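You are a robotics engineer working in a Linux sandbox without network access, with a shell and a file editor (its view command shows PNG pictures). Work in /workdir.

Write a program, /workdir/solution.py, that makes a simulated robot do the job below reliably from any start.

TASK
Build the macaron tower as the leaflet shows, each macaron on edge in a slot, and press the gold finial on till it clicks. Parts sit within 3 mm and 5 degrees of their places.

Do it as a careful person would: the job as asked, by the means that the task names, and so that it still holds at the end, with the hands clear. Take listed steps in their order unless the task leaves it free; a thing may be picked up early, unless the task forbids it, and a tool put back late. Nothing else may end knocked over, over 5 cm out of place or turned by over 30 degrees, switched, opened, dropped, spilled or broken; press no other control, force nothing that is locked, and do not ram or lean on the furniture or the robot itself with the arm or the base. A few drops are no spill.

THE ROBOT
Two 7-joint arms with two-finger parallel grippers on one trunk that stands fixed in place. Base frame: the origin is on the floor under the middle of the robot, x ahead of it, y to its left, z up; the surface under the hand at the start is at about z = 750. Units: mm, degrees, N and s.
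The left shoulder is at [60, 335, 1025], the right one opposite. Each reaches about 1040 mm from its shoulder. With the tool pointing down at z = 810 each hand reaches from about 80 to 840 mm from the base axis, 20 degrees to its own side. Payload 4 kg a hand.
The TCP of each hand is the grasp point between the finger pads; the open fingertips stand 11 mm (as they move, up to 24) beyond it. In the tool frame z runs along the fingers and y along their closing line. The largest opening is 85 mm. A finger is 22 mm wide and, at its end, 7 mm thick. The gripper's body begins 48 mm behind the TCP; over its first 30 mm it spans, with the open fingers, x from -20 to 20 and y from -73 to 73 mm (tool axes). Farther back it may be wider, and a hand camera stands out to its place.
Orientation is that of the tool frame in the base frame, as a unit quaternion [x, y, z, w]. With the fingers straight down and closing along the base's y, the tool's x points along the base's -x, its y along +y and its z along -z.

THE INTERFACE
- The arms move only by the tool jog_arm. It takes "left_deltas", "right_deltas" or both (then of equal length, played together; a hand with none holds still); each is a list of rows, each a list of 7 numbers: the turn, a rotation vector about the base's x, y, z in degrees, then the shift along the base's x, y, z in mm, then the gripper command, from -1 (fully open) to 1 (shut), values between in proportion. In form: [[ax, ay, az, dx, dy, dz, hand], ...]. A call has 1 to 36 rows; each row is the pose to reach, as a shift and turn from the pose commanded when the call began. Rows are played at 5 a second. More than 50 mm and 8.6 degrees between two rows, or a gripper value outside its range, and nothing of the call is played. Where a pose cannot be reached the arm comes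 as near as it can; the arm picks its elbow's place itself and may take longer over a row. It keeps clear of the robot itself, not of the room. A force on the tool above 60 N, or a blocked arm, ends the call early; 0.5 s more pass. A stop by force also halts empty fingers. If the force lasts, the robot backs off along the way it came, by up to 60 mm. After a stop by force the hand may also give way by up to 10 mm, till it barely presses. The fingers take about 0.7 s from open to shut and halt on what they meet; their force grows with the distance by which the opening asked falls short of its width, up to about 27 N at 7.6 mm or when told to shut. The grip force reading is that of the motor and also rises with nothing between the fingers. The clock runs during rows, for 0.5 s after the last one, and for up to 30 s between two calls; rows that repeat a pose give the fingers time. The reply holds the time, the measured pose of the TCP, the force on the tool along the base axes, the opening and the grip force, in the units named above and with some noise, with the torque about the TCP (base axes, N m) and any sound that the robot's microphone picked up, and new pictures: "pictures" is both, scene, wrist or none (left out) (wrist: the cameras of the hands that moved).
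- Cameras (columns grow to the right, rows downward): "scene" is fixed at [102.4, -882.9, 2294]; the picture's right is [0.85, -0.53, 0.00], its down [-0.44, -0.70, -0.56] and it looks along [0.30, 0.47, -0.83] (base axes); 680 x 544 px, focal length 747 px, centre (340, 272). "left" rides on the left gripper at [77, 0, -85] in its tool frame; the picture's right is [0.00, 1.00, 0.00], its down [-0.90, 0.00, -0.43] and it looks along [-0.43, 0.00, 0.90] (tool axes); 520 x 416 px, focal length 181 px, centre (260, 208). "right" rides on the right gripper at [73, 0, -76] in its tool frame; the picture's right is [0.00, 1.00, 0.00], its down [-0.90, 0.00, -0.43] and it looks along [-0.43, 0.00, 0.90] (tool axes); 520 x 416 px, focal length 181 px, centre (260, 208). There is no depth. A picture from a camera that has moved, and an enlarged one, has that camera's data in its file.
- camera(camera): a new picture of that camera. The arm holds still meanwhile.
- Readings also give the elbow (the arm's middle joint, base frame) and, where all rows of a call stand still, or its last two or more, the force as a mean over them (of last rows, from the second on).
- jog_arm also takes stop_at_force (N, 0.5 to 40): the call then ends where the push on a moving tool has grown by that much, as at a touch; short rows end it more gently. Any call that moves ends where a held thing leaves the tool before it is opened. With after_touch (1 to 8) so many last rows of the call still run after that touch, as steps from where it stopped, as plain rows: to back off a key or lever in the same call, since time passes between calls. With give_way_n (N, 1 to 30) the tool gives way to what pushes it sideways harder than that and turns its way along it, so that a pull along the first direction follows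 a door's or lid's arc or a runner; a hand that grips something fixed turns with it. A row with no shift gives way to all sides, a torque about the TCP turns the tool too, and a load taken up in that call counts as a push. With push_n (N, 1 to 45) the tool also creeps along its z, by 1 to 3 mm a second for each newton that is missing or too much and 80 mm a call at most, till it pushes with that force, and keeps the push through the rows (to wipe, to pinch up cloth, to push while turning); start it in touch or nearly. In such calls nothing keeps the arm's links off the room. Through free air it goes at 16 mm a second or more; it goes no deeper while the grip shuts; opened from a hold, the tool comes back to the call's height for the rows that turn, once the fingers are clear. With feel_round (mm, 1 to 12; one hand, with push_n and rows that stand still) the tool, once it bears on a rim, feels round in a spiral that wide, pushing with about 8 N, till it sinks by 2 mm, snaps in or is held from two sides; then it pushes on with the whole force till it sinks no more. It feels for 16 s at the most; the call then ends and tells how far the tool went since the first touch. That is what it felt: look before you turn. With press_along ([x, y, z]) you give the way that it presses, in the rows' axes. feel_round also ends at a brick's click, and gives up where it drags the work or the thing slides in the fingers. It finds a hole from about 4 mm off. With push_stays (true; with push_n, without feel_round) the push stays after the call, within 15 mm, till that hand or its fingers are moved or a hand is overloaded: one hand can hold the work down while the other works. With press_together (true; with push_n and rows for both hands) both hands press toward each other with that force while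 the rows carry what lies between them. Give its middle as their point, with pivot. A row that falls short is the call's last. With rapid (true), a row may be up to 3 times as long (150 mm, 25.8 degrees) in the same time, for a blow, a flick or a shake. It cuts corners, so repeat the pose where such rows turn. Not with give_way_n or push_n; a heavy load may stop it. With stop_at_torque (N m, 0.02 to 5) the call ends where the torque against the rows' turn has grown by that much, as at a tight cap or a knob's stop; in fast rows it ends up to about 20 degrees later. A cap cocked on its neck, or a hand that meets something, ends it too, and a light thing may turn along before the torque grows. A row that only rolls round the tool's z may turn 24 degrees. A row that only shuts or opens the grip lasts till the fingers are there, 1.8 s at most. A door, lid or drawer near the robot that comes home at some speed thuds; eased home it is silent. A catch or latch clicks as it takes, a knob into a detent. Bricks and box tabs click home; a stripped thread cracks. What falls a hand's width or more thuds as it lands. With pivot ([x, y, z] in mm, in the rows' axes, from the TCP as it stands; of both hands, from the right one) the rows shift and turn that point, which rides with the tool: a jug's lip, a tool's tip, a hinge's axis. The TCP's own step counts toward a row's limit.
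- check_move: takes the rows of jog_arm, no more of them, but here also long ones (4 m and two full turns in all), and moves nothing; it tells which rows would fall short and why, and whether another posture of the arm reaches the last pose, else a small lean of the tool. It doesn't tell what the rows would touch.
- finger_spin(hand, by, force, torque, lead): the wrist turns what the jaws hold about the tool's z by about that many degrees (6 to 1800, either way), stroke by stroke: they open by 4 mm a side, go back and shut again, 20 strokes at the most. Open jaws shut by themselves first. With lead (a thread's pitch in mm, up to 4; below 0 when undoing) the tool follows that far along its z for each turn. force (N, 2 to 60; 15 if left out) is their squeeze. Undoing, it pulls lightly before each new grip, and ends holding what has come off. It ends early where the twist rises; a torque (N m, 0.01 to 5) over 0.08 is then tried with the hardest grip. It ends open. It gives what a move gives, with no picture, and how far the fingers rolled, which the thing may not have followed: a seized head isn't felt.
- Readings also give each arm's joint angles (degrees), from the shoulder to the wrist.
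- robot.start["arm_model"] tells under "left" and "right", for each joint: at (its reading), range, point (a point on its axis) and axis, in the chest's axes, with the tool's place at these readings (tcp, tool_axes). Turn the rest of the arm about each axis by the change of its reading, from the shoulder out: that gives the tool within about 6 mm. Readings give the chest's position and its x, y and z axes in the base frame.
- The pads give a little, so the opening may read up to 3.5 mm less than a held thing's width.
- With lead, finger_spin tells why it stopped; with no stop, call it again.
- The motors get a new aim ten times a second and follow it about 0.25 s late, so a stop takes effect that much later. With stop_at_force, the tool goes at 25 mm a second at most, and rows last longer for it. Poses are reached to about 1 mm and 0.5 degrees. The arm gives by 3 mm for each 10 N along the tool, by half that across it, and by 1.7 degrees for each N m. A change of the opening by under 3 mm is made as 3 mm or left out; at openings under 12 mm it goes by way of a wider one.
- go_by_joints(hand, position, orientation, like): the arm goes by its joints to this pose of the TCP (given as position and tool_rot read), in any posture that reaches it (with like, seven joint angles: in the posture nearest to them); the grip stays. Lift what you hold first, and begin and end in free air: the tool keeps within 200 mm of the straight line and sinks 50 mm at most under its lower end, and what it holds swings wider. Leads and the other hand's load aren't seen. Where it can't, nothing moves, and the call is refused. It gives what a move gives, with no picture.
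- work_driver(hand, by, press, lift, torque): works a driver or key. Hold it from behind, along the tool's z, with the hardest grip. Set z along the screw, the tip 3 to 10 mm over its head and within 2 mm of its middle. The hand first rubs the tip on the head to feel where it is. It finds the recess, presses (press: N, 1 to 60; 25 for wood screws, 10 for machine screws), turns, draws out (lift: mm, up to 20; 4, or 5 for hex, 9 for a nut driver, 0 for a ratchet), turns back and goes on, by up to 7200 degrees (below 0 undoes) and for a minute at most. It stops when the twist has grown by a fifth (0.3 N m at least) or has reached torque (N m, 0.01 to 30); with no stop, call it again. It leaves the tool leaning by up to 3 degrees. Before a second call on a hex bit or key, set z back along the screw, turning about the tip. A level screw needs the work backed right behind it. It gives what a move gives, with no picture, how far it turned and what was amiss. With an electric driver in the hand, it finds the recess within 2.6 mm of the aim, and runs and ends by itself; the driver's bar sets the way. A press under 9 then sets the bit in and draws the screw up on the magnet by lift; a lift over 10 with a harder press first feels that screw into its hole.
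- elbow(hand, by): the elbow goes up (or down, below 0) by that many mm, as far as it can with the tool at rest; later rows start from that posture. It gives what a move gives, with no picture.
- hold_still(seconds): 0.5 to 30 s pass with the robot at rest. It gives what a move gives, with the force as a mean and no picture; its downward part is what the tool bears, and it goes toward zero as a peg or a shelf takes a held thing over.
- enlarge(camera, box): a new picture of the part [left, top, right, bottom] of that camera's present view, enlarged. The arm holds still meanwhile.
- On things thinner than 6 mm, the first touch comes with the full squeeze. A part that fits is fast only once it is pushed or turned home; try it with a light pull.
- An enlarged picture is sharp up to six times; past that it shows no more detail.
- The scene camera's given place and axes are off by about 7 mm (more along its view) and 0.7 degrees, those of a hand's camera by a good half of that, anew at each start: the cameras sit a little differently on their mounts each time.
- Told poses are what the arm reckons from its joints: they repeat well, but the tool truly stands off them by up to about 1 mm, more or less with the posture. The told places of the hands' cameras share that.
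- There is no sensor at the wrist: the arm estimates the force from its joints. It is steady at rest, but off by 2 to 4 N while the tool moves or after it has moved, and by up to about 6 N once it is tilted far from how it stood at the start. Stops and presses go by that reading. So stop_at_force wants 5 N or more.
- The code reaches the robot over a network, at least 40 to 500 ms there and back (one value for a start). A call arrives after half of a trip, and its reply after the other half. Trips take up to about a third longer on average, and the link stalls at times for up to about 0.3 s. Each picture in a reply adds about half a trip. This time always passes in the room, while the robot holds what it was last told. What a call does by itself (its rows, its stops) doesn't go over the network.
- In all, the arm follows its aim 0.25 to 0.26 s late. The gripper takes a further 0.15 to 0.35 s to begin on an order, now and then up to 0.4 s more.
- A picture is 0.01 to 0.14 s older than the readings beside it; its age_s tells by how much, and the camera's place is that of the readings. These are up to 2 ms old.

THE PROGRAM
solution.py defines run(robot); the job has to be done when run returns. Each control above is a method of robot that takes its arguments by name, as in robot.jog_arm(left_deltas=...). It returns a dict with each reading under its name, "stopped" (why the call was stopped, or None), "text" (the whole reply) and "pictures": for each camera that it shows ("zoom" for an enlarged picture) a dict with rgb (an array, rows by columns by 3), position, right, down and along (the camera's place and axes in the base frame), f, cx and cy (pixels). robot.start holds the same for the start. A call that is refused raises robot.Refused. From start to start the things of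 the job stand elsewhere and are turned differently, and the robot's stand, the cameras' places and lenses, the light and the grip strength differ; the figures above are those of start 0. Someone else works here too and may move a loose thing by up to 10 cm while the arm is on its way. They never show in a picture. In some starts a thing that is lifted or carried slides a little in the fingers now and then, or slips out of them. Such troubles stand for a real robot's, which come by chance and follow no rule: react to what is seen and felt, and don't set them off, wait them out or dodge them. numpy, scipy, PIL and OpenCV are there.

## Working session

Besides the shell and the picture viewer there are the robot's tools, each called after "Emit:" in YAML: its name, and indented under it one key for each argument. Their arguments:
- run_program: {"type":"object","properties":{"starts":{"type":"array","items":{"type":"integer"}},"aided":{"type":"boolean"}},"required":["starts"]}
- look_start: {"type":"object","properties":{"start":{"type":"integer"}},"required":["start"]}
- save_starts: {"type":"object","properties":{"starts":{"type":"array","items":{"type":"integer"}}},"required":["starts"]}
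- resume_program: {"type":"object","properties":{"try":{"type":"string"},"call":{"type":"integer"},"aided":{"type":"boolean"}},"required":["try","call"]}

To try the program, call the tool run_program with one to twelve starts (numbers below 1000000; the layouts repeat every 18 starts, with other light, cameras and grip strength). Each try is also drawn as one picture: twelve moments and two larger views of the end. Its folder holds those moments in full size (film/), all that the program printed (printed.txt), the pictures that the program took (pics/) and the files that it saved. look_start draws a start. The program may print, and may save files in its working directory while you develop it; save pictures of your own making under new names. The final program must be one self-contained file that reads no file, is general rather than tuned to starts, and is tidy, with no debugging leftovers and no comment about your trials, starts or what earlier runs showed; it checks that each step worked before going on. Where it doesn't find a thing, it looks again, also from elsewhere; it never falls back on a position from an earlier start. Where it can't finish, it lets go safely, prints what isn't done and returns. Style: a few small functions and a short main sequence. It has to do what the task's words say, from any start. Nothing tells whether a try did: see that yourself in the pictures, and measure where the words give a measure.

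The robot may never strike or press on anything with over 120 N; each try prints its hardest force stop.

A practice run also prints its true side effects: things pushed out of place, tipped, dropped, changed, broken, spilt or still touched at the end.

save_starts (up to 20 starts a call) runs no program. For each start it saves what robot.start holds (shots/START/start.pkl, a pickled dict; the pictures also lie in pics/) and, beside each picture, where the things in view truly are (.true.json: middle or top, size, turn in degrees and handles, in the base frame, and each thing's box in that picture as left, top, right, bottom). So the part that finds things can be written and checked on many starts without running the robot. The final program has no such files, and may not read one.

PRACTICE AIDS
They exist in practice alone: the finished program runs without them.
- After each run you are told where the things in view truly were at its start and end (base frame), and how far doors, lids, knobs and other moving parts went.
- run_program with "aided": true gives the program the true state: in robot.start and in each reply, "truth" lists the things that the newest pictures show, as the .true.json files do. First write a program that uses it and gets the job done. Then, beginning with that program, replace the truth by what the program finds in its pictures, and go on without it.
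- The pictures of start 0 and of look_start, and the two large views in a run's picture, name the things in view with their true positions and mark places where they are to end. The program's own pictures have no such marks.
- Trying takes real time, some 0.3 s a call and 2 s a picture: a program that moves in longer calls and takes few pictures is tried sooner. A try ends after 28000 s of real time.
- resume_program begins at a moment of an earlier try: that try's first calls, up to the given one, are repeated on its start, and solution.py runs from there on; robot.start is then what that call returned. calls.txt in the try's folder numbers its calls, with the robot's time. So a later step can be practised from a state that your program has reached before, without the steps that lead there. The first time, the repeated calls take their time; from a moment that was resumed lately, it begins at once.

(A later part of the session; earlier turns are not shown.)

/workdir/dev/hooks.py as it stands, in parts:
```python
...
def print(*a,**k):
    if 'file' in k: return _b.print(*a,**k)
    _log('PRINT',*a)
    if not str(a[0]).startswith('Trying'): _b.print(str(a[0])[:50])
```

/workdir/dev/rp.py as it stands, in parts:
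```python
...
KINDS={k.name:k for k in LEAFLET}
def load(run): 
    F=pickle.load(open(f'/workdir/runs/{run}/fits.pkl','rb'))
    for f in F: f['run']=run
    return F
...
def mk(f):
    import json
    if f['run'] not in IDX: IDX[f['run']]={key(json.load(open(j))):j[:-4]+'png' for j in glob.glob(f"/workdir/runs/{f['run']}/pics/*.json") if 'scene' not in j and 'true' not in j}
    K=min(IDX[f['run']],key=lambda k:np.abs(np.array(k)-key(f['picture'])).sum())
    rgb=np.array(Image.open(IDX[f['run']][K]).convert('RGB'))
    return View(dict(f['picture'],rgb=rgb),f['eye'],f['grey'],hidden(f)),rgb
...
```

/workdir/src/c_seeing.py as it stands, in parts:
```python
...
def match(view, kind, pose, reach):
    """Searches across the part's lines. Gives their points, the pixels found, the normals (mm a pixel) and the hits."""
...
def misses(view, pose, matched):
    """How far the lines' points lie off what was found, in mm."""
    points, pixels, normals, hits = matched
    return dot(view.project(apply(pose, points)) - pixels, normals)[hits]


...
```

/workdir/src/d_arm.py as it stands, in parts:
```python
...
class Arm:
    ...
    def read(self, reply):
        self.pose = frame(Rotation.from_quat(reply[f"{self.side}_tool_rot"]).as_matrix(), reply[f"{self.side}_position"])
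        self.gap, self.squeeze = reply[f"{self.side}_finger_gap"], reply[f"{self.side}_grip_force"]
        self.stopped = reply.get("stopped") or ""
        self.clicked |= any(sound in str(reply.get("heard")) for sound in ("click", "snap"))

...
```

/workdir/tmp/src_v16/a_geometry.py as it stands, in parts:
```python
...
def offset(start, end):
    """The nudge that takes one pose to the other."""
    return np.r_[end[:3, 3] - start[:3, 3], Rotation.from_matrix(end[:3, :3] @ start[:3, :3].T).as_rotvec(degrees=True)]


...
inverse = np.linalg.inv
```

```bash
cd /workdir && dev/lg 030_start14 462 484 m; grep -E 'teal' runs/030_start14/log.txt | awk '{n=substr($2,2)+0} n>481 && n<800' | grep -v PRINT | sed -E 's/^[0-9]+s //; s/ +/ /g; s/ macaron//' | cut -c1-140
```

```text
#462 jog r [687.4 36.9 870.4] F [0.3, 0.5, 0.0] gap 26.0 3.0 8 
#462 LOWER short 0.2 off [ 0.3 0.8 0.2 0.2 -0.3 -0.2]
#463 jog r [687.4 36.9 870.3] F [0.4, 0.5, 0.2] gap 38.7 0.1 
#464 jog r [687.3 36.4 914.6] F [0.8, 0.4, -0.3] gap 38.5 0.1 
#465 jog r [663.8 8.6 993.4] F [0.5, 0.2, 0.7] gap 38.5 0.0 
#467 FIT check_seat 0.88 86 d [ 0.3 -0.3 0.3 -0. -0.4 -0.2] teal [687.4 42.5 848.1] tilt 90.5 az 178 | err [-0.6 0.5 0.1] tyaw 88.0 ttilt 90
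#467 CHOOSE teal right cost 2.49 seat 0 at [ 606.5 -160.1 780. ] lean 0 camz -0.00 head 56 width 40 depth 1.9
#468 go_ r [ 606. -160.6 983.6] F [1.2, 1.2, -0.6] gap 38.5 0.0 
#469 jog r [ 606.7 -158.8 875. ] F [0.9, 0.2, -0.1] gap 38.7 0.1 
#470 jog r [ 607.5 -159.4 874.9] F [0.3, 1.0, -0.4] gap 54.8 0.0 
#473 jog r [ 606.3 -159.4 840.7] F [0.1, 0.6, -0.1] gap 54.3 0.1 
#474 jog r [ 606.1 -159.3 817.2] F [-0.5, 1.4, 0.6] gap 54.3 0.0 9 
#475 jog r [ 606.1 -159.3 800.5] F [0.3, 1.1, 1.5] gap 54.3 0.1 8 
#475 LOWER short 0.1 off [-0.3 0.1 0.1 -0.1 0.2 -0.1]
#476 jog r [ 606.3 -159.7 800.6] F [1.5, 0.5, 1.3] gap 42.5 0.1 
#477 jog r [ 606.3 -159.7 800.5] F [1.5, 0.5, 1.3] gap 40.0 0.7 
#478 jog r [ 606.3 -159.7 800.6] F [1.4, 0.6, 1.4] gap 42.9 0.1 
#479 jog r [ 606.3 -159.7 800.6] F [1.4, 0.6, 1.4] gap 40.0 1.8 
#480 jog r [ 606.3 -159.7 800.6] F [1.3, 0.6, 1.4] gap 42.9 0.2 
#481 jog r [ 606.4 -159.8 800.8] F [1.3, 0.6, 1.4] gap 48.4 1.3 stopped in row 2 (right hand): the held thing left the tool; the commanded pose is now the measured one {'
#481 TROUBLE stopped in row 2 (right hand): the held thing left the tool; the commanded pose is now the measured one
#481 PRINT Trying again: stopped in row 2 (right hand): the held thing left the tool; the commanded pose is now the measured one.
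#482 jog r [ 606.4 -159.7 983.6] F [0.2, 0.7, 0.2] gap 40.0 2.6 
#483 go_ r [ 369.6 -370. 1080. ] F [0.6, 1.2, -0.7] gap 40.0 2.9 
#484 go_ l [ 645.4 113.5 1047.3] F [1.5, 0.8, -0.1] gap 37.6 0.0 
#486 FIT check_seat 0.00 86 d [0. 0. 0. 0. 0. 0.] teal [633.6 99.3 847.7] tilt 89.9 az 88 | err [-57.4 -51.7 -0.3] tyaw -92.0 ttilt 90
#489 FIT review_tower 0.88 89 d [ 0.8 -0.3 0.3 -0.1 -0.4 -0.2] teal [688.8 41.6 847.9] tilt 90.5 az 178 | err [ 0.8 -0.4 -0.1] tyaw 88.0 tti
#490 FIT review_tower 0.82 91 d [-1.8 -0.4 0.3 0.4 0. 0.2] teal [742.7 94.7 848. ] tilt 90.5 az -92 | err [ 0.7 -0.3 -0. ] tyaw -2.0 ttilt 9
#491 FIT review_tower 0.88 88 d [ 0.5 -1. 0.1 -0.1 -0.4 -0.1] teal [691.8 150.8 847.9] tilt 89.5 az -2 | err [ 0.8 -0.2 -0.1] tyaw -92.0 tti
#520 SEE 0.13 91 teal [ 522.4 -375.3 770. ] tilt 90.0 az 86 | err [ -17.6 -275.3 -279. ] tyaw 0.0 ttilt 90
#521 SEE 0.12 91 teal [ 555.3 -377.8 770. ] tilt 90.0 az 89 | err [ 15.3 -277.8 -279. ] tyaw 0.0 ttilt 90
#522 SEE 0.20 85 teal [ 493. -256.5 770. ] tilt 90.0 az 126 | err [ -47. -156.5 -279. ] tyaw 0.0 ttilt 90
#523 SEE 0.21 87 teal [ 594.9 -260.8 770. ] tilt 90.0 az 48 | err [ -93.1 -302.8 -78. ] tyaw 88.0 ttilt 90
#524 SEE 0.11 87 teal [ 499.6 -319. 763. ] tilt 0.0 az 152 | err [ -40.4 -219. -286. ] tyaw 0.0 ttilt 90
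#525 SEE 0.14 87 teal [ 588.2 -319.4 763. ] tilt 0.0 az 44 | err [ 48.2 -219.4 -286. ] tyaw 0.0 ttilt 90
#529 SEE 0.21 83 teal [ 490.7 -526.4 770. ] tilt 90.0 az 130 | err [ -49.3 -156.4 -277. ] tyaw 0.0 ttilt 90
#530 SEE 0.24 87 teal [ 593.6 -529.6 770. ] tilt 90.0 az 47 | err [ 53.6 -159.6 -277. ] tyaw 0.0 ttilt 90
#531 SEE 0.11 90 teal [ 500.1 -580.8 770. ] tilt 90.0 az 82 | err [ -39.9 -210.8 -277. ] tyaw 0.0 ttilt 90
#532 SEE 0.14 90 teal [ 582.4 -627.1 770. ] tilt 90.0 az 47 | err [ 42.4 -257.1 -277. ] tyaw 0.0 ttilt 90
#533 SEE 0.13 91 teal [ 502.9 -631.4 770. ] tilt 90.0 az 53 | err [ -37.1 -261.4 -277. ] tyaw 0.0 ttilt 90
#549 SEE 0.13 89 teal [ 530. -388.2 770. ] tilt 90.0 az -4 | err [ -10. -288.2 -277. ] tyaw 0.0 ttilt 90
#549 SEE 0.35 87 teal [ 535.4 -379. 770.3] tilt 129.7 az 83 | err [ -4.6 -279. -276.7] tyaw 0.0 ttilt 90
#550 SEE 0.20 85 teal [ 494. -254. 770.] tilt 90.0 az 126 | err [ -46. -154. -277.] tyaw 0.0 ttilt 90
#550 SEE 0.22 84 teal [ 491.9 -256.4 763.6] tilt 103.1 az 133 | err [ -48.1 -156.4 -283.4] tyaw 0.0 ttilt 90
#551 SEE 0.23 88 teal [ 595.4 -258.8 770. ] tilt 90.0 az 46 | err [ 55.4 -158.8 -277. ] tyaw 0.0 ttilt 90
#551 SEE 0.25 86 teal [ 596.4 -261.8 760.7] tilt 99.0 az 45 | err [ -91.6 -303.8 -87.3] tyaw 88.0 ttilt 90
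#554 SEE 0.22 87 teal [ 490.5 -527.8 770. ] tilt 90.0 az 131 | err [ -49.5 -157.8 -277. ] tyaw 0.0 ttilt 90
#554 SEE 0.24 86 teal [ 489.2 -528.5 767.3] tilt 98.7 az 135 | err [ -50.8 -158.5 -279.7] tyaw 0.0 ttilt 90
#555 SEE 0.22 83 teal [ 593.1 -527.9 770. ] tilt 90.0 az 49 | err [ 52.1 -157.9 -277. ] tyaw 0.0 ttilt 90
#555 SEE 0.24 85 teal [ 593.5 -527.8 766.1] tilt 104.3 az 46 | err [ 52.5 -157.8 -280.9] tyaw 0.0 ttilt 90
#556 SEE 0.11 88 teal [ 485.7 -566.8 770. ] tilt 90.0 az 4 | err [ -54.3 -196.8 -277. ] tyaw 0.0 ttilt 90
#556 SEE 0.18 88 teal [ 493.3 -575.9 776.6] tilt 108.9 az 53 | err [ -46.7 -205.9 -270.4] tyaw 0.0 ttilt 90
#557 SEE 0.16 89 teal [ 585.4 -581.3 770. ] tilt 90.0 az 102 | err [ 44.4 -211.3 -277. ] tyaw 0.0 ttilt 90
#557 SEE 0.17 90 teal [ 585.6 -585.3 768.7] tilt 24.4 az -47 | err [ 44.6 -215.3 -278.3] tyaw 0.0 ttilt 90
#558 SEE 0.14 91 teal [ 582.7 -628.2 770. ] tilt 90.0 az 44 | err [ 41.7 -258.2 -277. ] tyaw 0.0 ttilt 90
#558 SEE 0.26 88 teal [ 579.2 -639.5 773.4] tilt 116.0 az 116 | err [ 38.2 -269.5 -273.6] tyaw 0.0 ttilt 90
#559 SEE 0.14 90 teal [ 499.8 -628.6 770. ] tilt 90.0 az 55 | err [ -40.2 -258.6 -277. ] tyaw 0.0 ttilt 90
#559 SEE 0.31 88 teal [ 509.9 -644. 770.9] tilt 133.2 az 64 | err [ -30.1 -274. -276.1] tyaw 0.0 ttilt 90
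#562 SEE 0.23 85 teal [414. -51.4 770. ] tilt 90.0 az 136 | err [-274. -93.4 -78. ] tyaw 88.0 ttilt 90
#562 SEE 0.23 86 teal [414.2 -51.5 766.1] tilt 78.4 az 135 | err [-273.8 -93.5 -81.9] tyaw 88.0 ttilt 90
#563 SEE 0.19 84 teal [415.4 51.6 770. ] tilt 90.0 az 42 | err [-272.6 9.6 -78. ] tyaw 88.0 ttilt 90
#563 SEE 0.23 84 teal [414.8 52.4 764.6] tilt 104.0 az 45 | err [-273.2 10.4 -83.4] tyaw 88.0 ttilt 90
#564 SEE 0.15 87 teal [359. -44.8 763. ] tilt 0.0 az -58 | err [-329. -86.8 -85. ] tyaw 88.0 ttilt 90
#564 SEE 0.18 87 teal [367.3 -50.7 772.1] tilt 100.0 az 50 | err [-320.7 -92.7 -75.9] tyaw 88.0 ttilt 90
#567 SEE 0.12 89 teal [ 361.1 -350.2 763. ] tilt 0.0 az -127 | err [-278.9 -20.2 -284. ] tyaw -90.0 ttilt 90
#567 SEE 0.30 88 teal [ 358.8 -352.6 768.2] tilt 128.5 az 17 | err [-281.2 -22.6 -278.8] tyaw -90.0 ttilt 90
#568 SEE 0.12 90 teal [ 369.7 -309.4 770. ] tilt 90.0 az -8 | err [-270.3 20.6 -277. ] tyaw -90.0 ttilt 90
#568 SEE 0.30 88 teal [ 359.6 -306.2 767.2] tilt 47.2 az 157 | err [-280.4 23.8 -279.8] tyaw -90.0 ttilt 90
#569 SEE 0.20 85 teal [ 484.4 -284.4 770. ] tilt 90.0 az 35 | err [-155.6 45.6 -277. ] tyaw -90.0 ttilt 90
#569 SEE 0.22 85 teal [ 483.2 -283.1 764.2] tilt 104.8 az 41 | err [-156.8 46.9 -282.8] tyaw -90.0 ttilt 90
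#570 SEE 0.21 84 teal [ 478.9 -385.7 770. ] tilt 90.0 az 135 | err [-161.1 -55.7 -277. ] tyaw -90.0 ttilt 90
#570 SEE 0.23 87 teal [ 480.6 -384.5 765.9] tilt 76.2 az 134 | err [-159.4 -54.5 -281.1] tyaw -90.0 ttilt 90
#571 SEE 0.14 90 teal [ 429.3 -376.2 770. ] tilt 90.0 az 9 | err [-210.7 -46.2 -277. ] tyaw -90.0 ttilt 90
#571 SEE 0.13 87 teal [ 424.8 -377.7 762.8] tilt 6.2 az -69 | err [-215.2 -47.7 -284.2] tyaw -90.0 ttilt 90
#572 SEE 0.22 62 teal [ 423.7 -274.4 770. ] tilt 90.0 az 133 | err [-216.3 55.6 -277. ] tyaw -90.0 ttilt 90
#572 SEE 0.14 87 teal [ 427.1 -283.7 767.3] tilt 81.0 az 149 | err [-212.9 46.3 -279.7] tyaw -90.0 ttilt 90
#575 SEE 0.60 45 teal [774.2 223.1 770. ] tilt 90.0 az -14 | err [ 83.2 72.1 -78. ] tyaw -92.0 ttilt 90
#576 SEE 0.12 91 teal [ 630.8 -381.8 770. ] tilt 90.0 az 135 | err [ 200.8 -181.8 -277. ] tyaw 50.0 ttilt 90
#576 SEE 0.30 88 teal [ 637.8 -385.3 770.6] tilt 51.7 az -45 | err [ 207.8 -185.3 -276.4] tyaw 50.0 ttilt 90
#577 SEE 0.13 89 teal [ 654.8 -363.4 763. ] tilt 0.0 az 4 | err [ 224.8 -163.4 -284. ] tyaw 50.0 ttilt 90
#577 SEE 0.30 88 teal [ 654.4 -365.9 770. ] tilt 126.6 az 146 | err [ 224.4 -165.9 -277. ] tyaw 50.0 ttilt 90
#578 SEE 0.18 88 teal [ 518.8 -332.4 770. ] tilt 90.0 az -4 | err [ 88.8 -132.4 -277. ] tyaw 50.0 ttilt 90
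#578 SEE 0.24 83 teal [ 516.7 -335.3 771.9] tilt 70.0 az 11 | err [ 86.7 -135.3 -275.1] tyaw 50.0 ttilt 90
#579 SEE 0.21 83 teal [ 579.3 -257.4 780. ] tilt 90.0 az 100 | err [ 149.3 -57.4 -267. ] tyaw 50.0 ttilt 90
#579 SEE 0.23 85 teal [ 580.1 -257.6 774.5] tilt 100.9 az 98 | err [ 150.1 -57.6 -272.5] tyaw 50.0 ttilt 90
#580 SEE 0.14 85 teal [ 555.5 -368.5 770. ] tilt 90.0 az 95 | err [ 125.5 -168.5 -277. ] tyaw 50.0 ttilt 90
#580 SEE 0.20 88 teal [ 557.6 -367.9 772.3] tilt 100.7 az 105 | err [ 127.6 -167.9 -274.7] tyaw 50.0 ttilt 90
#581 SEE 0.14 87 teal [ 624.2 -300. 763. ] tilt 0.0 az 69 | err [ -63.8 -342. -85. ] tyaw 88.0 ttilt 90
#581 SEE 0.13 89 teal [ 620.7 -296.2 767.9] tilt 91.8 az 100 | err [ 190.7 -96.2 -279.1] tyaw 50.0 ttilt 90
#581 SURVEY missing ['teal'] cpu 9.3
#581 TROUBLE no teal is in sight and within reach
#585 FIT check_seat 0.00 86 d [0. 0. 0. 0. 0. 0.] teal [634.6 98.5 847.5] tilt 89.9 az 88 | err [-56.4 -52.5 -0.5] tyaw -92.0 ttilt 90
#588 FIT review_tower 0.86 88 d [ 0.7 -0.3 0.3 -0.1 -0.5 -0.3] teal [688.6 41.7 847.7] tilt 90.6 az 178 | err [ 0.6 -0.3 -0.3] tyaw 88.0 tti
#589 FIT review_tower 0.88 91 d [-1.9 -0.5 0.3 0.9 -0. 0.1] teal [742.6 94.9 847.9] tilt 91.0 az -92 | err [ 0.6 -0.1 -0.1] tyaw -2.0 ttilt 
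#590 FIT review_tower 0.88 88 d [ 0.4 -1. 0.1 -0.1 -0.2 -0.3] teal [691.6 151. 847.8] tilt 89.7 az -2 | err [ 0.6 0. -0.2] tyaw -92.0 ttilt 
#618 SEE 0.13 91 teal [ 538.1 -374.5 770. ] tilt 90.0 az 91 | err [ -1.9 -274.5 -277. ] tyaw 0.0 ttilt 90
#619 SEE 0.19 85 teal [ 495.2 -255.4 770. ] tilt 90.0 az 125 | err [ -44.8 -155.4 -277. ] tyaw 0.0 ttilt 90
#620 SEE 0.24 88 teal [ 596. -260.5 770. ] tilt 90.0 az 46 | err [ 56. -160.5 -277. ] tyaw 0.0 ttilt 90
#621 SEE 0.14 83 teal [ 493.1 -307.3 770. ] tilt 90.0 az 51 | err [ -46.9 -207.3 -277. ] tyaw 0.0 ttilt 90
#625 SEE 0.20 85 teal [ 492.8 -526.8 770. ] tilt 90.0 az 130 | err [ -47.2 -156.8 -278. ] tyaw 0.0 ttilt 90
#626 SEE 0.22 85 teal [ 594.7 -528.6 770. ] tilt 90.0 az 49 | err [ 54.7 -158.6 -278. ] tyaw 0.0 ttilt 90
#627 SEE 0.14 85 teal [ 492.6 -577. 770. ] tilt 90.0 az 51 | err [ -47.4 -207. -278. ] tyaw 0.0 ttilt 90
#628 SEE 0.13 89 teal [ 592.4 -577.6 770. ] tilt 90.0 az 140 | err [ 52.4 -207.6 -278. ] tyaw 0.0 ttilt 90
#629 SEE 0.17 89 teal [ 583.4 -628.8 770. ] tilt 90.0 az 38 | err [ 43.4 -258.8 -278. ] tyaw 0.0 ttilt 90
#630 SEE 0.13 90 teal [ 503.2 -627.9 770. ] tilt 90.0 az 139 | err [ -36.8 -257.9 -278. ] tyaw 0.0 ttilt 90
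#646 SEE 0.13 90 teal [ 540.5 -375. 770. ] tilt 90.0 az 91 | err [ 0.5 -275. -278. ] tyaw 0.0 ttilt 90
#646 SEE 0.30 88 teal [ 539.6 -383.1 769.7] tilt 128.5 az 88 | err [ -0.4 -283.1 -278.3] tyaw 0.0 ttilt 90
#647 SEE 0.20 83 teal [ 491.9 -256.6 770. ] tilt 90.0 az 130 | err [ -48.1 -156.6 -278. ] tyaw 0.0 ttilt 90
#647 SEE 0.23 85 teal [ 492.3 -256.7 764.1] tilt 105.2 az 130 | err [ -47.7 -156.7 -283.9] tyaw 0.0 ttilt 90
#648 SEE 0.24 86 teal [ 591.2 -253.3 780. ] tilt 90.0 az 48 | err [ 51.2 -153.3 -268. ] tyaw 0.0 ttilt 90
#648 SEE 0.23 86 teal [ 591.6 -254.5 773.5] tilt 100.5 az 46 | err [ 51.6 -154.5 -274.5] tyaw 0.0 ttilt 90
#649 SEE 0.14 87 teal [ 586.5 -316. 763. ] tilt 0.0 az 35 | err [ 46.5 -216. -285. ] tyaw 0.0 ttilt 90
#649 SEE 0.14 90 teal [ 591.8 -307.7 771.3] tilt 94.1 az 134 | err [ 51.8 -207.7 -276.7] tyaw 0.0 ttilt 90
#650 SEE 0.13 85 teal [ 490.7 -307. 770. ] tilt 90.0 az 48 | err [ -49.3 -207. -278. ] tyaw 0.0 ttilt 90
#650 SEE 0.13 87 teal [ 500. -307.1 773.2] tilt 77.8 az -11 | err [ -40. -207.1 -274.8] tyaw 0.0 ttilt 90
#653 SEE 0.22 85 teal [ 491. -527.1 770. ] tilt 90.0 az 130 | err [ -49. -157.1 -278. ] tyaw 0.0 ttilt 90
#653 SEE 0.22 85 teal [ 490.2 -527.7 765.9] tilt 101.9 az 133 | err [ -49.8 -157.7 -282.1] tyaw 0.0 ttilt 90
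#654 SEE 0.24 86 teal [ 593.2 -528.7 770. ] tilt 90.0 az 48 | err [ 53.2 -158.7 -278. ] tyaw 0.0 ttilt 90
#654 SEE 0.23 86 teal [ 594.2 -529.5 766. ] tilt 100.6 az 44 | err [ 54.2 -159.5 -282. ] tyaw 0.0 ttilt 90
#655 SEE 0.16 86 teal [ 490.9 -576.5 770. ] tilt 90.0 az 51 | err [ -49.1 -206.5 -278. ] tyaw 0.0 ttilt 90
#655 SEE 0.17 89 teal [ 494.3 -575.1 777.5] tilt 104.8 az 55 | err [ -45.7 -205.1 -270.5] tyaw 0.0 ttilt 90
#656 SEE 0.14 87 teal [ 586.4 -585.2 763. ] tilt 0.0 az 67 | err [ 46.4 -215.2 -285. ] tyaw 0.0 ttilt 90
#656 SEE 0.15 84 teal [ 593.5 -575.2 773.2] tilt 100.1 az 140 | err [ 53.5 -205.2 -274.8] tyaw 0.0 ttilt 90
#657 SEE 0.13 89 teal [ 581.8 -628.7 770. ] tilt 90.0 az 40 | err [ 41.8 -258.7 -278. ] tyaw 0.0 ttilt 90
#657 SEE 0.31 88 teal [ 581.2 -649.8 763.1] tilt 50.0 az -63 | err [ 41.2 -279.8 -284.9] tyaw 0.0 ttilt 90
#658 SEE 0.13 89 teal [ 504.6 -638.1 763. ] tilt 0.0 az -155 | err [ -35.4 -268.1 -285. ] tyaw 0.0 ttilt 90
#658 SEE 0.30 88 teal [ 509.3 -643.1 771.7] tilt 131.2 az 64 | err [ -30.7 -273.1 -276.3] tyaw 0.0 ttilt 90
#661 SEE 0.20 88 teal [416.5 -49.5 770. ] tilt 90.0 az 143 | err [-271.5 -91.5 -78. ] tyaw 88.0 ttilt 90
#661 SEE 0.24 85 teal [414.8 -51.6 765.3] tilt 76.8 az 136 | err [-273.2 -93.6 -82.7] tyaw 88.0 ttilt 90
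#662 SEE 0.21 85 teal [414.6 51.6 770. ] tilt 90.0 az 43 | err [-273.4 9.6 -78. ] tyaw 88.0 ttilt 90
#662 SEE 0.23 87 teal [415.3 50.7 764.2] tilt 103.9 az 44 | err [-272.7 8.7 -83.8] tyaw 88.0 ttilt 90
#663 SEE 0.14 87 teal [359.2 -45.8 763. ] tilt 0.0 az -52 | err [-328.8 -87.8 -85. ] tyaw 88.0 ttilt 90
#663 SEE 0.19 86 teal [365.7 -52.2 770.3] tilt 101.4 az 51 | err [-322.3 -94.2 -77.7] tyaw 88.0 ttilt 90
#666 SEE 0.12 89 teal [ 363. -353.8 763. ] tilt 0.0 az -119 | err [-278. -23.8 -284. ] tyaw -90.0 ttilt 90
#666 SEE 0.30 88 teal [ 362. -359.2 769. ] tilt 131.0 az 23 | err [-279. -29.2 -278. ] tyaw -90.0 ttilt 90
#667 SEE 0.12 89 teal [ 363.5 -311.3 763. ] tilt 0.0 az 116 | err [-277.5 18.7 -284. ] tyaw -90.0 ttilt 90
#667 SEE 0.30 88 teal [ 360.2 -309. 767.8] tilt 47.8 az 159 | err [-280.8 21. -279.2] tyaw -90.0 ttilt 90
#668 SEE 0.20 86 teal [ 484.3 -283.6 770. ] tilt 90.0 az 39 | err [-156.7 46.4 -277. ] tyaw -90.0 ttilt 90
#668 SEE 0.22 85 teal [ 485. -282.8 768.4] tilt 103.7 az 42 | err [-156. 47.2 -278.6] tyaw -90.0 ttilt 90
#669 SEE 0.22 87 teal [ 480.5 -384.9 770. ] tilt 90.0 az 136 | err [-160.5 -54.9 -277. ] tyaw -90.0 ttilt 90
#669 SEE 0.23 86 teal [ 479.9 -385. 763.3] tilt 76.6 az 135 | err [-161.1 -55. -283.7] tyaw -90.0 ttilt 90
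#670 SEE 0.14 90 teal [ 432.4 -381.1 770. ] tilt 90.0 az 46 | err [-208.6 -51.1 -277. ] tyaw -90.0 ttilt 90
#670 SEE 0.13 89 teal [ 432.5 -378.1 769.6] tilt 90.8 az 143 | err [-208.5 -48.1 -277.4] tyaw -90.0 ttilt 90
#671 SEE 0.14 87 teal [ 423.7 -291.3 763. ] tilt 0.0 az 94 | err [-217.3 38.7 -284. ] tyaw -90.0 ttilt 90
#671 SEE 0.15 90 teal [ 427.4 -290.6 769.3] tilt 93.0 az -21 | err [-213.6 39.4 -277.7] tyaw -90.0 ttilt 90
#674 SEE 0.67 43 teal [774.7 223.4 770. ] tilt 90.0 az -14 | err [ 83.7 72.4 -78. ] tyaw -92.0 ttilt 90
#675 SEE 0.12 89 teal [ 631. -389.7 763. ] tilt 0.0 az -43 | err [ 201. -189.7 -285. ] tyaw 50.0 ttilt 90
#675 SEE 0.31 88 teal [ 634. -387. 771.9] tilt 51.6 az -48 | err [ 204. -187. -276.1] tyaw 50.0 ttilt 90
#676 SEE 0.13 91 teal [ 652. -353.1 770. ] tilt 90.0 az -7 | err [ 222. -153.1 -278. ] tyaw 50.0 ttilt 90
#676 SEE 0.33 88 teal [ 655.5 -359.8 771.6] tilt 129.4 az 152 | err [ 225.5 -159.8 -276.4] tyaw 50.0 ttilt 90
#677 SEE 0.17 89 teal [ 576.1 -262.5 770. ] tilt 90.0 az 111 | err [ 146.1 -62.5 -277. ] tyaw 50.0 ttilt 90
#677 SEE 0.23 83 teal [ 585. -260.7 764. ] tilt 102.3 az 97 | err [ 155. -60.7 -283. ] tyaw 50.0 ttilt 90
#678 SEE 0.20 88 teal [ 518.1 -332.6 770. ] tilt 90.0 az -4 | err [ 88.1 -132.6 -277. ] tyaw 50.0 ttilt 90
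#678 SEE 0.26 86 teal [ 515. -334.8 774.9] tilt 75.3 az 8 | err [ 85. -134.8 -272.1] tyaw 50.0 ttilt 90
#679 SEE 0.12 90 teal [ 564.5 -364.6 770. ] tilt 90.0 az 127 | err [ 134.5 -164.6 -277. ] tyaw 50.0 ttilt 90
#679 SEE 0.14 90 teal [ 559.9 -371.7 765.8] tilt 28.2 az -96 | err [ 129.9 -171.7 -281.2] tyaw 50.0 ttilt 90
#680 SEE 0.15 87 teal [ 623.8 -301. 763. ] tilt 0.0 az 70 | err [ 193.8 -101. -284. ] tyaw 50.0 ttilt 90
#680 SEE 0.15 88 teal [ 621.8 -293.9 769.4] tilt 87.5 az 5 | err [ 191.8 -93.9 -277.6] tyaw 50.0 ttilt 90
#680 SURVEY missing ['teal'] cpu 9.2
#680 TROUBLE no teal is in sight and within reach
#684 FIT check_seat 0.00 86 d [0. 0. 0. 0. 0. 0.] teal [634.6 98.6 847.4] tilt 89.9 az 88 | err [-56.4 -52.4 -0.6] tyaw -92.0 ttilt 90
#687 FIT review_tower 0.85 89 d [ 0.7 -0.3 0.3 -0.1 -0.6 -0.3] teal [688.7 41.5 847.7] tilt 90.6 az 178 | err [ 0.7 -0.5 -0.3] tyaw 88.0 tti
#688 FIT review_tower 0.87 91 d [-1.8 -0.5 0.3 0.9 -0. 0.1] teal [742.7 94.7 847.8] tilt 91.0 az -92 | err [ 0.7 -0.3 -0.2] tyaw -2.0 ttilt 
#689 FIT review_tower 0.88 88 d [ 0.6 -0.9 0.1 -0.1 -0.4 -0.4] teal [691.7 150.8 847.7] tilt 89.6 az -2 | err [ 0.7 -0.2 -0.3] tyaw -92.0 tt
#719 SEE 0.92 86 teal [ 589. -289.6 763. ] tilt 0.0 az -74 | err [-0. -1.6 0. ] tyaw 93.0 ttilt 0
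#724 CHOOSE teal right cost 3.62 seat 0 at [ 589. -289.6 763. ] lean 55 camz 0.82 head 100 width 40 depth 5.8 cpu 0.2
#729 SEE 0.94 71 teal [ 588.8 -287.6 763. ] tilt 0.0 az -68 | err [-0.2 0.4 0. ] tyaw 93.0 ttilt 0
#737 FIT check_grip 0.26 47 d [-1.3 0.1 -2.5 -0. -0.3 -0. ] teal [ 589.5 -291.1 795.3] tilt 0.6 az 114 | err [-3.5 -4.1 32.3] tyaw 93.0 ttil
#737 TROUBLE the teal slipped out of the fingers
#742 FIT check_seat 0.00 86 d [0. 0. 0. 0. 0. 0.] teal [634.6 98.3 847.4] tilt 89.9 az 88 | err [-56.4 -52.7 -0.6] tyaw -92.0 ttilt 90
#745 FIT review_tower 0.88 88 d [ 0.8 -0.2 0.3 -0.1 -0.6 -0.2] teal [688.8 41.7 847.7] tilt 90.7 az 178 | err [ 0.8 -0.3 -0.3] tyaw 88.0 tti
#746 FIT review_tower 0.87 91 d [-1.8 -0.4 0.3 0.7 -0. 0. ] teal [742.7 94.9 847.8] tilt 90.8 az -92 | err [ 0.7 -0.1 -0.2] tyaw -2.0 ttilt 
#747 FIT review_tower 0.88 88 d [ 0.5 -0.8 0.1 -0.1 -0.3 -0.1] teal [691.7 151.1 847.7] tilt 89.7 az -2 | err [ 0.7 0.1 -0.3] tyaw -92.0 tti
#776 SEE 0.86 81 teal [ 593.1 -288.3 763. ] tilt 0.0 az -72 | err [ 0.1 -1.3 0. ] tyaw 93.0 ttilt 0
#781 CHOOSE teal right cost 3.60 seat 0 at [ 593.1 -288.3 763. ] lean 55 camz 0.82 head 90 width 40 depth 5.8 cpu 0.2
#786 SEE 0.96 70 teal [ 592.5 -286.2 763. ] tilt 0.0 az -81 | err [-0.5 0.8 0. ] tyaw 93.0 ttilt 0
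```

```bash
cd /workdir && dev/lg 030_start5 286 333 | cut -c1-150 | grep -v DELIV; dev/lg 030_start5 690 722 | cut -c1-150; grep -E 'CALIBRATE' runs/030_start*/log.txt | sed -E 's/ +/ /g' | cut -c10-175
```

```text
#293 LOWER short 0.6 off [-0.1 0.4 0.6 -0.1 0. -0.4]
#297 FIT check_grip 0.72 46 d [-0.6 -0.2 1.4 -0.1 0.8 -0. ] column [ 727.8 -177.7 820.2] tilt 0.8 az -175 | err [ 0.8 0.3 -0.8] tyaw -166.0 ttilt 0
#302 FIT check_tower 0.80 167 d [0.3 0.2 0. 0. 0. 0.2] base [650.2 1.5 773.6] tilt 0.2 az -94 yaw -176.0 | err [1.2 1.5 0.6] tyaw -86.0 ttilt 0 dyaw 0
#304 FIT check_grip 0.54 41 d [ 0.4 -0.1 0.8 -0.4 0.5 -0.1] column [597. -40.9 889. ] tilt 0.6 az -168 | err [ 1. 1.1 -1. ] tyaw -142.0 ttilt 0
#308 FIT check_grip 0.72 46 d [-0.3 -0.2 1.5 -0.3 0.9 -0. ] column [649.9 1. 837.4] tilt 1.0 az -147 | err [ 0.9 0. -1.6] tyaw -142.0 ttilt 0
#310 LOWER short 8.7 off [-0.3 -0.3 8.7 -0.1 0.1 0.2]
#314 FIT check_grip 0.65 48 d [-0.4 -0.2 1.6 -0.2 0.9 -0. ] column [649.9 1.4 837.2] tilt 1.0 az -143 | err [ 0.9 0.4 -1.8] tyaw -143.0 ttilt 0
#316 LOWER short 10.7 off [-1.1 -0.4 10.7 -0.1 0.1 0.2]
#320 FIT check_grip 0.71 48 d [-0.5 -0.2 1.6 -0.2 1. -0. ] column [650.2 1.2 836.8] tilt 1.2 az -145 | err [ 0.2 0.2 -1.2] tyaw -143.0 ttilt 0
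#322 LOWER short 10.9 off [ 0.5 -1.2 10.9 -0.2 0. 0.2]
#326 FIT check_grip 0.70 47 d [-0.5 -0.2 1.5 -0.3 0.8 -0. ] column [649.7 1.5 837.1] tilt 1.0 az -149 | err [ 0.7 0.5 -1.9] tyaw -143.0 ttilt 0
#328 LOWER short 0.5 off [ 1.3 -0.2 0.5 -0.1 -0.2 0.2]
#333 FIT check_seat 1.00 48 d [-0.5 0.6 0.5 -0.1 -0.4 -0.7] column [649.7 1.9 811.3] tilt 0.4 az -174 | err [0.7 0.9 0.3] tyaw -143.0 ttilt 0
#333 CHOOSE large tier left cost 0.37 seat 0 at [807.5 357.3 786.1] lean 15 camz 0.26 head 6 width 15 depth 9.2
#693 FIT check_grip 0.81 59 d [-0.5 0.3 0.7 -0.2 -0.9 -0. ] finial [447.3 -6.2 823.7] tilt 0.9 az -89
#693 PLAN_DELIVERY lean 11 camz 0.19 head -34
#698 FIT check_tower 0.84 169 d [-1.5 -1.3 -0. -0. 0. 0.4] small tier [649.9 0. 906. ] tilt 0.2 az -81 yaw -173.5 | err [-0.1 0. 0. ] tyaw 36.0 ttilt 
#700 FIT check_grip 0.85 59 d [-1.5 0. 0.5 -0. 1.1 -0. ] finial [ 589.9 39.9 1001.5] tilt 1.3 az 149
#704 FIT check_grip 0.81 57 d [-0.3 0.2 -0. 0. -6.4 0. ] finial [649.3 0.8 969.6] tilt 6.5 az -33
#706 LOWER short 13.0 off [-0. -0. 13. -0.1 0.1 0.2]
#710 LOWER short 12.5 off [ 0.3 -0.4 12.5 0.4 -0.2 0.2]
#714 LOWER short 1.1 off [-0.6 -0.5 1.1 0.1 -0.3 0.2]
#719 FIT check_seat 1.00 53 d [ 0.8 0.2 -0.3 -1.5 -2.2 -0.1] finial [651.2 -0.2 940.3] tilt 2.5 az 149
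start0/log.txt:66s #37 CALIBRATE [-1.5 -0. -2.2 0. 0.2 0. ] base [640.2 -11.8 773.6] tilt 0.1 az -135 yaw -170.4 | err [0.2 1.2 0.6] tyaw -80.0 ttilt 0 dyaw -0.4 cpu 
start0/log.txt:132s #75 CALIBRATE [ 0.5 0.1 -18.6 0.1 -0.1 -0.4] base [639.1 -13.8 773.6] tilt 0.0 az -158 yaw -170.2 | err [-0.9 -0.8 0.6] tyaw -80.0 ttilt 0 dyaw -0
start10/log.txt:55s #37 CALIBRATE [-0.8 -1.7 0.4 0.2 -0.6 0.3] base [721.7 45.4 773.6] tilt 0.1 az -63 yaw 176.4 | err [-0.3 0.4 0.6] tyaw -94.0 ttilt 0 dyaw 0.4 cpu 
start10/log.txt:106s #75 CALIBRATE [ 2.6 -2.1 0.2 -0.2 -0.3 -0.3] base [722.3 44.9 773.6] tilt 0.1 az -126 yaw 176.5 | err [ 0.3 -0.1 0.6] tyaw -94.0 ttilt 0 dyaw 0.5
start13/log.txt:56s #37 CALIBRATE [-3. -2.7 -2.3 -0.1 0.2 0.2] base [723.2 44.5 773.6] tilt 0.1 az -139 yaw 176.3 | err [0.2 0.5 0.6] tyaw -94.0 ttilt 0 dyaw 0.3 cpu 
start13/log.txt:108s #75 CALIBRATE [ 0.4 -0.2 4. -0.1 0.4 -0. ] base [721.2 43.5 773.7] tilt 0.1 az -44 yaw 176.3 | err [-1.8 -0.5 0.7] tyaw -94.0 ttilt 0 dyaw 0.3 cp
start14/log.txt:56s #37 CALIBRATE [-1.5 0. -9.2 0.1 0.1 0.1] base [688.9 97.6 773.5] tilt 0.1 az -146 yaw 178.4 | err [-0.1 -0.4 0.5] tyaw -92.0 ttilt 0 dyaw 0.4 cpu 
start14/log.txt:106s #75 CALIBRATE [-0.6 1.7 5.6 0.1 -0.1 -0.2] base [688. 98.3 773.6] tilt 0.0 az 178 yaw 178.4 | err [-1. 0.3 0.6] tyaw -92.0 ttilt 0 dyaw 0.4 cpu 2
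start16/log.txt:56s #37 CALIBRATE [ 2.4 -0.9 -4.1 -0.2 -0.1 0.2] base [634.9 100.1 773.6] tilt 0.1 az -90 yaw 162.6 | err [0.9 2.1 0.6] tyaw -179.0 ttilt 0 dyaw -0.4 
start16/log.txt:106s #75 CALIBRATE [-1.2 -4.9 0.2 -0.4 0. -0.2] base [634.1 98.3 773.6] tilt 0.0 az -104 yaw 162.5 | err [0.1 0.3 0.6] tyaw -179.0 ttilt 0 dyaw -0.5 c
start2/log.txt:57s #37 CALIBRATE [ 1.3 0.2 -9. 0.4 -0.2 0.1] base [689.1 50. 773.6] tilt 0.1 az -81 yaw 166.1 | err [-0.9 1. 0.6] tyaw -176.0 ttilt 0 dyaw 0.1 cpu 2.3
start2/log.txt:112s #75 CALIBRATE [-3.1 0.5 -2.6 -0.2 -0.4 -0.3] base [690.6 48.8 773.7] tilt 0.0 az -118 yaw 165.7 | err [ 0.6 -0.2 0.7] tyaw -176.0 ttilt 0 dyaw -0.
start5/log.txt:56s #37 CALIBRATE [-1.9 2.3 5.8 -0. -0.2 -0.3] base [648.8 0.2 773.6] tilt 0.1 az -90 yaw -176.1 | err [-0.2 0.2 0.6] tyaw -86.0 ttilt 0 dyaw -0.1 cpu 
start5/log.txt:109s #75 CALIBRATE [-0.8 -0.8 -5.6 -0.5 0.3 -0.1] base [650. 1.3 773.6] tilt 0.1 az -87 yaw -176.2 | err [1. 1.3 0.6] tyaw -86.0 ttilt 0 dyaw -0.2 cpu 
start8/log.txt:58s #37 CALIBRATE [-1.1 -0.4 -0.6 -0.1 -0.4 0.4] base [701.2 37.2 773.6] tilt 0.0 az -121 yaw -152.4 | err [0.2 0.2 0.6] tyaw 82.0 ttilt 0 dyaw -0.4 cp
start8/log.txt:110s #75 CALIBRATE [ 0.7 0.4 2.3 -0.3 0.5 0. ] base [700. 35.6 773.7] tilt 0.1 az -65 yaw -152.5 | err [-1. -1.4 0.7] tyaw 82.0 ttilt 0 dyaw -0.5 cpu 2
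```

```bash
cd /workdir && python3 dev/rp.py 030_start5 693,700,704 3 2>&1 | tail -3; grep -h 'FIT check_grip.*finial' runs/030*/log.txt | sed -E 's/^[0-9]+s //; s/ +/ /g; s/FIT check_grip//' | cut -c1-140
```

```text
#738  0.87 82 d [-0.3 0.3 0.1 0. 0. -0. ] finial [ 617.8 -430.3 809.5] tilt 86.0 az -164
#743  0.91 80 d [ 0.2 0.2 -0.9 0.1 -1.7 -0.1] finial [448.5 -5.7 838.9] tilt 1.6 az -70
#760  0.74 61 d [-0.6 -0. 1.7 0.1 -0.6 0. ] finial [449.1 -5.7 821.7] tilt 0.7 az 89
#767  0.75 60 d [-1.1 0.3 0.8 -0.5 1.2 -0.1] finial [ 579.5 -50.2 1000.8] tilt 1.1 az -175
#771  0.74 62 d [-0.3 0.3 0.3 -0.2 0.8 -0. ] finial [640.1 -13.9 968. ] tilt 0.7 az -140
#678  0.97 72 d [-0.1 -0.2 0.4 0.1 0.4 -0.2] finial [ 465.3 -238.6 809.2] tilt 86.3 az -162
#683  0.87 75 d [ 0.9 0.3 -0.6 -0.5 -1.4 0.7] finial [448.1 -4.5 838. ] tilt 1.7 az 91
#700  0.97 76 d [ 0.4 0.3 -0. -0.4 -1.3 0.2] finial [450.3 -3.8 823.7] tilt 1.2 az 59
#706  0.96 77 d [-0.6 0.3 -0.5 -0.2 0.1 0.1] finial [ 714.3 70.9 1021.1] tilt 0.3 az -100
#710  0.91 78 d [ 0.5 0.4 0.1 -0.3 -0. 0.2] finial [722.9 47.5 968.5] tilt 0.5 az -144
#1000  0.97 59 d [ 0.5 -0.3 -0.2 -0. 0.5 -0.4] finial [ 477.4 -348.4 810.7] tilt 86.5 az 179
#1005  0.97 58 d [ 0.1 -0. -0.5 0. 1. 0.4] finial [461.8 -5.2 825.3] tilt 87.0 az 180
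#1023  0.90 81 d [-0.3 0.2 0.6 -0.1 -0.5 0.2] finial [462.5 -5.5 809.1] tilt 85.7 az 179
#1028  0.80 80 d [ 0.2 -0. -0.3 0.3 -3.3 -0.3] finial [447.6 -5.3 840. ] tilt 3.4 az 58
#1045  0.76 62 d [-1.5 -0.4 1.5 0.3 0.4 0.1] finial [451.7 -3.8 821.9] tilt 0.6 az 124
#1052  0.81 54 d [ 0.6 0.3 -0.5 -0.5 0.2 -0.1] finial [ 625.1 119.5 1004.2] tilt 0.7 az 95
#1056  0.82 56 d [ 0.6 0.1 0.2 -0.1 -0.5 -0. ] finial [690.2 97.2 969.7] tilt 0.5 az -71
#694  0.95 76 d [ 0.3 -0.1 0.9 0.2 -0.9 -0.2] finial [ 410.5 -126.5 809.6] tilt 85.1 az 21
#703  0.87 77 d [ 1.8 -0.2 0.3 0.1 2.1 -0.1] finial [ 634.3 153.9 1009.8] tilt 2.2 az -84
#707  0.87 77 d [-0.1 -0. -0.2 -0.2 -0. 0.2] finial [636.1 101.2 968.6] tilt 0.6 az -170
#673  0.95 74 d [-0.1 -0.1 0.6 -0.1 1. 0.1] finial [529.1 -3.3 808.8] tilt 86.9 az 137
#680  0.93 74 d [-0.5 -0.3 -1.2 0.2 -0.8 -0.1] finial [ 683.7 -6.3 1010.8] tilt 1.0 az -111
#684  0.92 74 d [ 0.2 -0.1 -0.4 -0.2 -0.6 0.2] finial [692.2 48.9 968.8] tilt 0.8 az -82
#670  0.93 75 d [ 0.3 -0.4 0.1 0.2 -0.1 -0.2] finial [ 628.4 -380.3 810. ] tilt 86.0 az 95
#675  0.95 76 d [-0.5 -0.3 -0.6 -0. -1.2 0.1] finial [448.5 -4.4 838.9] tilt 1.3 az -43
#693  0.81 59 d [-0.5 0.3 0.7 -0.2 -0.9 -0. ] finial [447.3 -6.2 823.7] tilt 0.9 az -89
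#700  0.85 59 d [-1.5 0. 0.5 -0. 1.1 -0. ] finial [ 589.9 39.9 1001.5] tilt 1.3 az 149
#704  0.81 57 d [-0.3 0.2 -0. 0. -6.4 0. ] finial [649.3 0.8 969.6] tilt 6.5 az -33
#651  0.98 62 d [-0.3 -0.1 0.8 0. 2. -0.2] finial [ 704. -207.4 809.7] tilt 88.0 az -163
#656  0.98 61 d [-0.4 -0.2 -0. 0. -0.6 -0.4] finial [416.2 94.9 824.1] tilt 85.6 az -120
#674  0.95 76 d [-0.1 0.1 0.3 -0.1 -0.6 0.1] finial [417.8 99. 809.2] tilt 85.4 az -120
#681  0.92 76 d [ 0.7 0.4 -0.7 -0.5 0.7 0.4] finial [ 691.1 88.7 1011.4] tilt 1.1 az -127
#685  0.91 76 d [ 0.3 0.2 -0.1 0.3 -0.3 -0.2] finial [703.1 37.7 968.5] tilt 0.4 az 38
```

View /workdir/tmp/a.png

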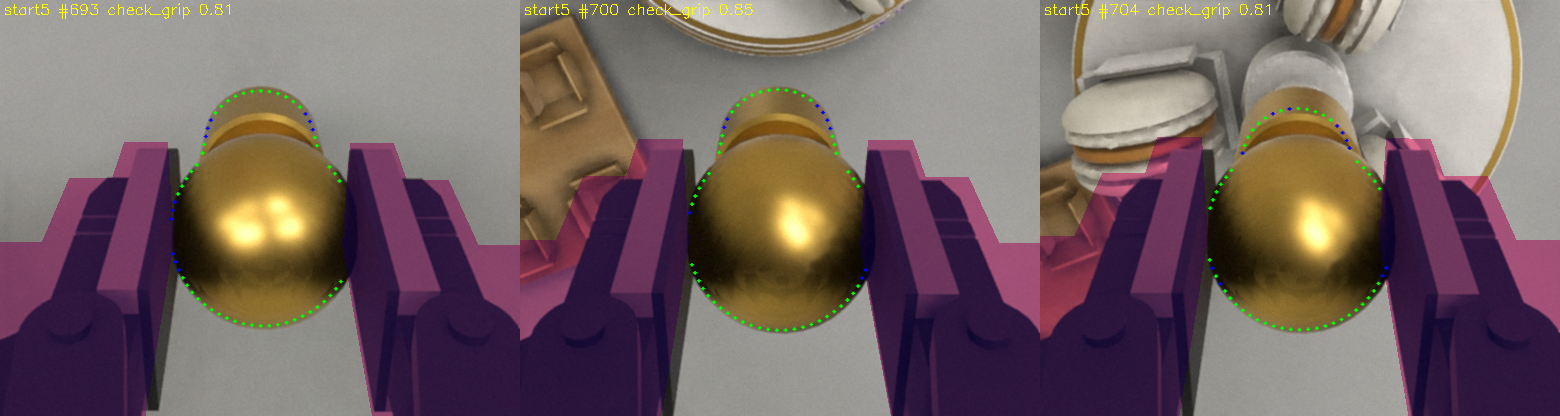

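```bash
cd /workdir && cat dev/t1.py | head -12; cat > tmp/t.py <<'E'
import sys; sys.argv=sys.argv[:1]
exec(open('/workdir/dev/rp.py').read())
import collections
R=collections.defaultdict(list)
for run in sorted(glob.glob('/workdir/runs/030*')):
    for f in load(run.split('/')[-1]):
        if f['who']=='check_grip':
            v,rgb=mk(f); k=KINDS[f['kind']]; m=match(v,k,f['guess'],2); old=np.sum(abs(misses(v,f['guess'],m))<.8)/max(len(m[0]),30)
            d=offset(inverse(f['axes'])@f['guess'],inverse(f['axes'])@f['pose'])
            R[k.name.split()[-1]].append((f['share']-old,np.linalg.norm(d[:3]),abs(d[4]),f['share'],f['run'][9:],f['n']))
for k,L in R.items():
    A=np.array([l[:4] for l in L]); print(k,len(L),'gain pct',np.round(np.percentile(A[:,0],[5,25,50,75,95]),2),'origin shift',np.round(np.percentile(A[:,1],[50,90,100]),1),'share min',np.round(np.sort(A[:,3])[:4],2))
    if k in('finial','column','tier'): print([ (round(l[0],2),round(l[1],1),round(l[2],1),l[4],l[5]) for l in L if l[1]>1.5])
E
python3 tmp/t.py 2>&1 | sed 's/np.float64//g' | cut -c1-900
```

```text
import sys,pickle,glob
import numpy as np, cv2
for f in sorted(glob.glob('/workdir/src/[a-c]_*.py')): exec(compile(open(f).read(),f,'exec'))
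np.set_printoptions(suppress=True,precision=2,linewidth=200)
def draw(view,kind,pose,rgb,label='',size=None):
    im=np.ascontiguousarray(rgb.copy()); im[view.maps['clear']<.5]//=np.array([1,2,2],np.uint8); im[view.maps['clear']<.5]+=np.array([0,0,40],np.uint8)
    m=match(view,kind,pose,2); uv=view.project(apply(pose,m[0])); e=np.zeros(len(uv)); e[m[3]]=misses(view,pose,m)
    for p,h,x in zip(uv,m[3],e): cv2.circle(im,(int((p[0]-.5)*16),int((p[1]-.5)*16)),20,(255,0,0) if not h else (0,255,0) if abs(x)<.8 else (0,0,255),-1,cv2.LINE_AA,4)
    cv2.putText(im,label,(3,14),0,.5,(255,255,0),1); return im
import os
if os.path.exists("/workdir/tmp/a.png"): os.remove("/workdir/tmp/a.png")
def savegrid(ims,cols,fn='/workdir/tmp/a.png',scale=1):
macaron 289 gain pct [-0.03  0.    0.04  0.12  0.36] origin shift [0.7 1.4 3.8] share min [0.26 0.59 0.6  0.69]
column 51 gain pct [-0.04  0.02  0.05  0.21  0.37] origin shift [1.1 1.9 2.6] share min [0.39 0.54 0.57 0.58]
[((0.3), (1.7), (2.4), '0', 580), ((0.31), (1.7), (1.4), '0', 584), ((0.2), (1.9), (1.1), '10', 518), ((0.21), (1.8), (0.4), '10', 522), ((0.01), (1.7), (0.9), '13', 318), ((0.29), (2.2), (1.5), '13', 509), ((0.22), (2.6), (1.0), '13', 513), ((0.62), (2.0), (0.8), '16', 332), ((0.41), (2.1), (1.7), '16', 336), ((0.05), (1.6), (0.6), '16', 529), ((0.25), (1.6), (0.9), '5', 308), ((0.16), (1.6), (0.9), '5', 314), ((0.16), (1.7), (1.0), '5', 320), ((0.15), (1.6), (0.8), '5', 326), ((0.4), (2.1), (0.9), '5', 516), ((0.19), (1.5), (3.0), '5', 520), ((-0.0), (1.5), (1.0), '8', 496)]
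tier 48 gain pct [-0.02  0.02  0.06  0.17  0.39] origin shift [0.7 1.4 2.9] share min [0.75 0.8  0.84 0.86]
[((0.28), (2.0), (0.3), '14', 344), ((0.64), (2.9), (0.5), '14', 868), ((0.16), (1.6), (0.5), '2', 335), ((0.22), (2.2), (0.2), '2', 541), ((0.5), (1.5), (1.3), '8', 527)]
finial 33 gain pct [-0.02  0.02  0.08  0.18  0.4 ] origin shift [0.9 2.  5. ] share min [0.74 0.74 0.75 0.76]
[((0.09), (1.9), (0.6), '0', 760), ((0.04), (2.1), (3.3), '14', 1028), ((0.1), (2.0), (0.4), '14', 1045), ((0.5), (3.1), (2.1), '16', 703), ((-0.02), (5.0), (6.4), '5', 704), ((0.27), (1.7), (0.7), '8', 681)]
```

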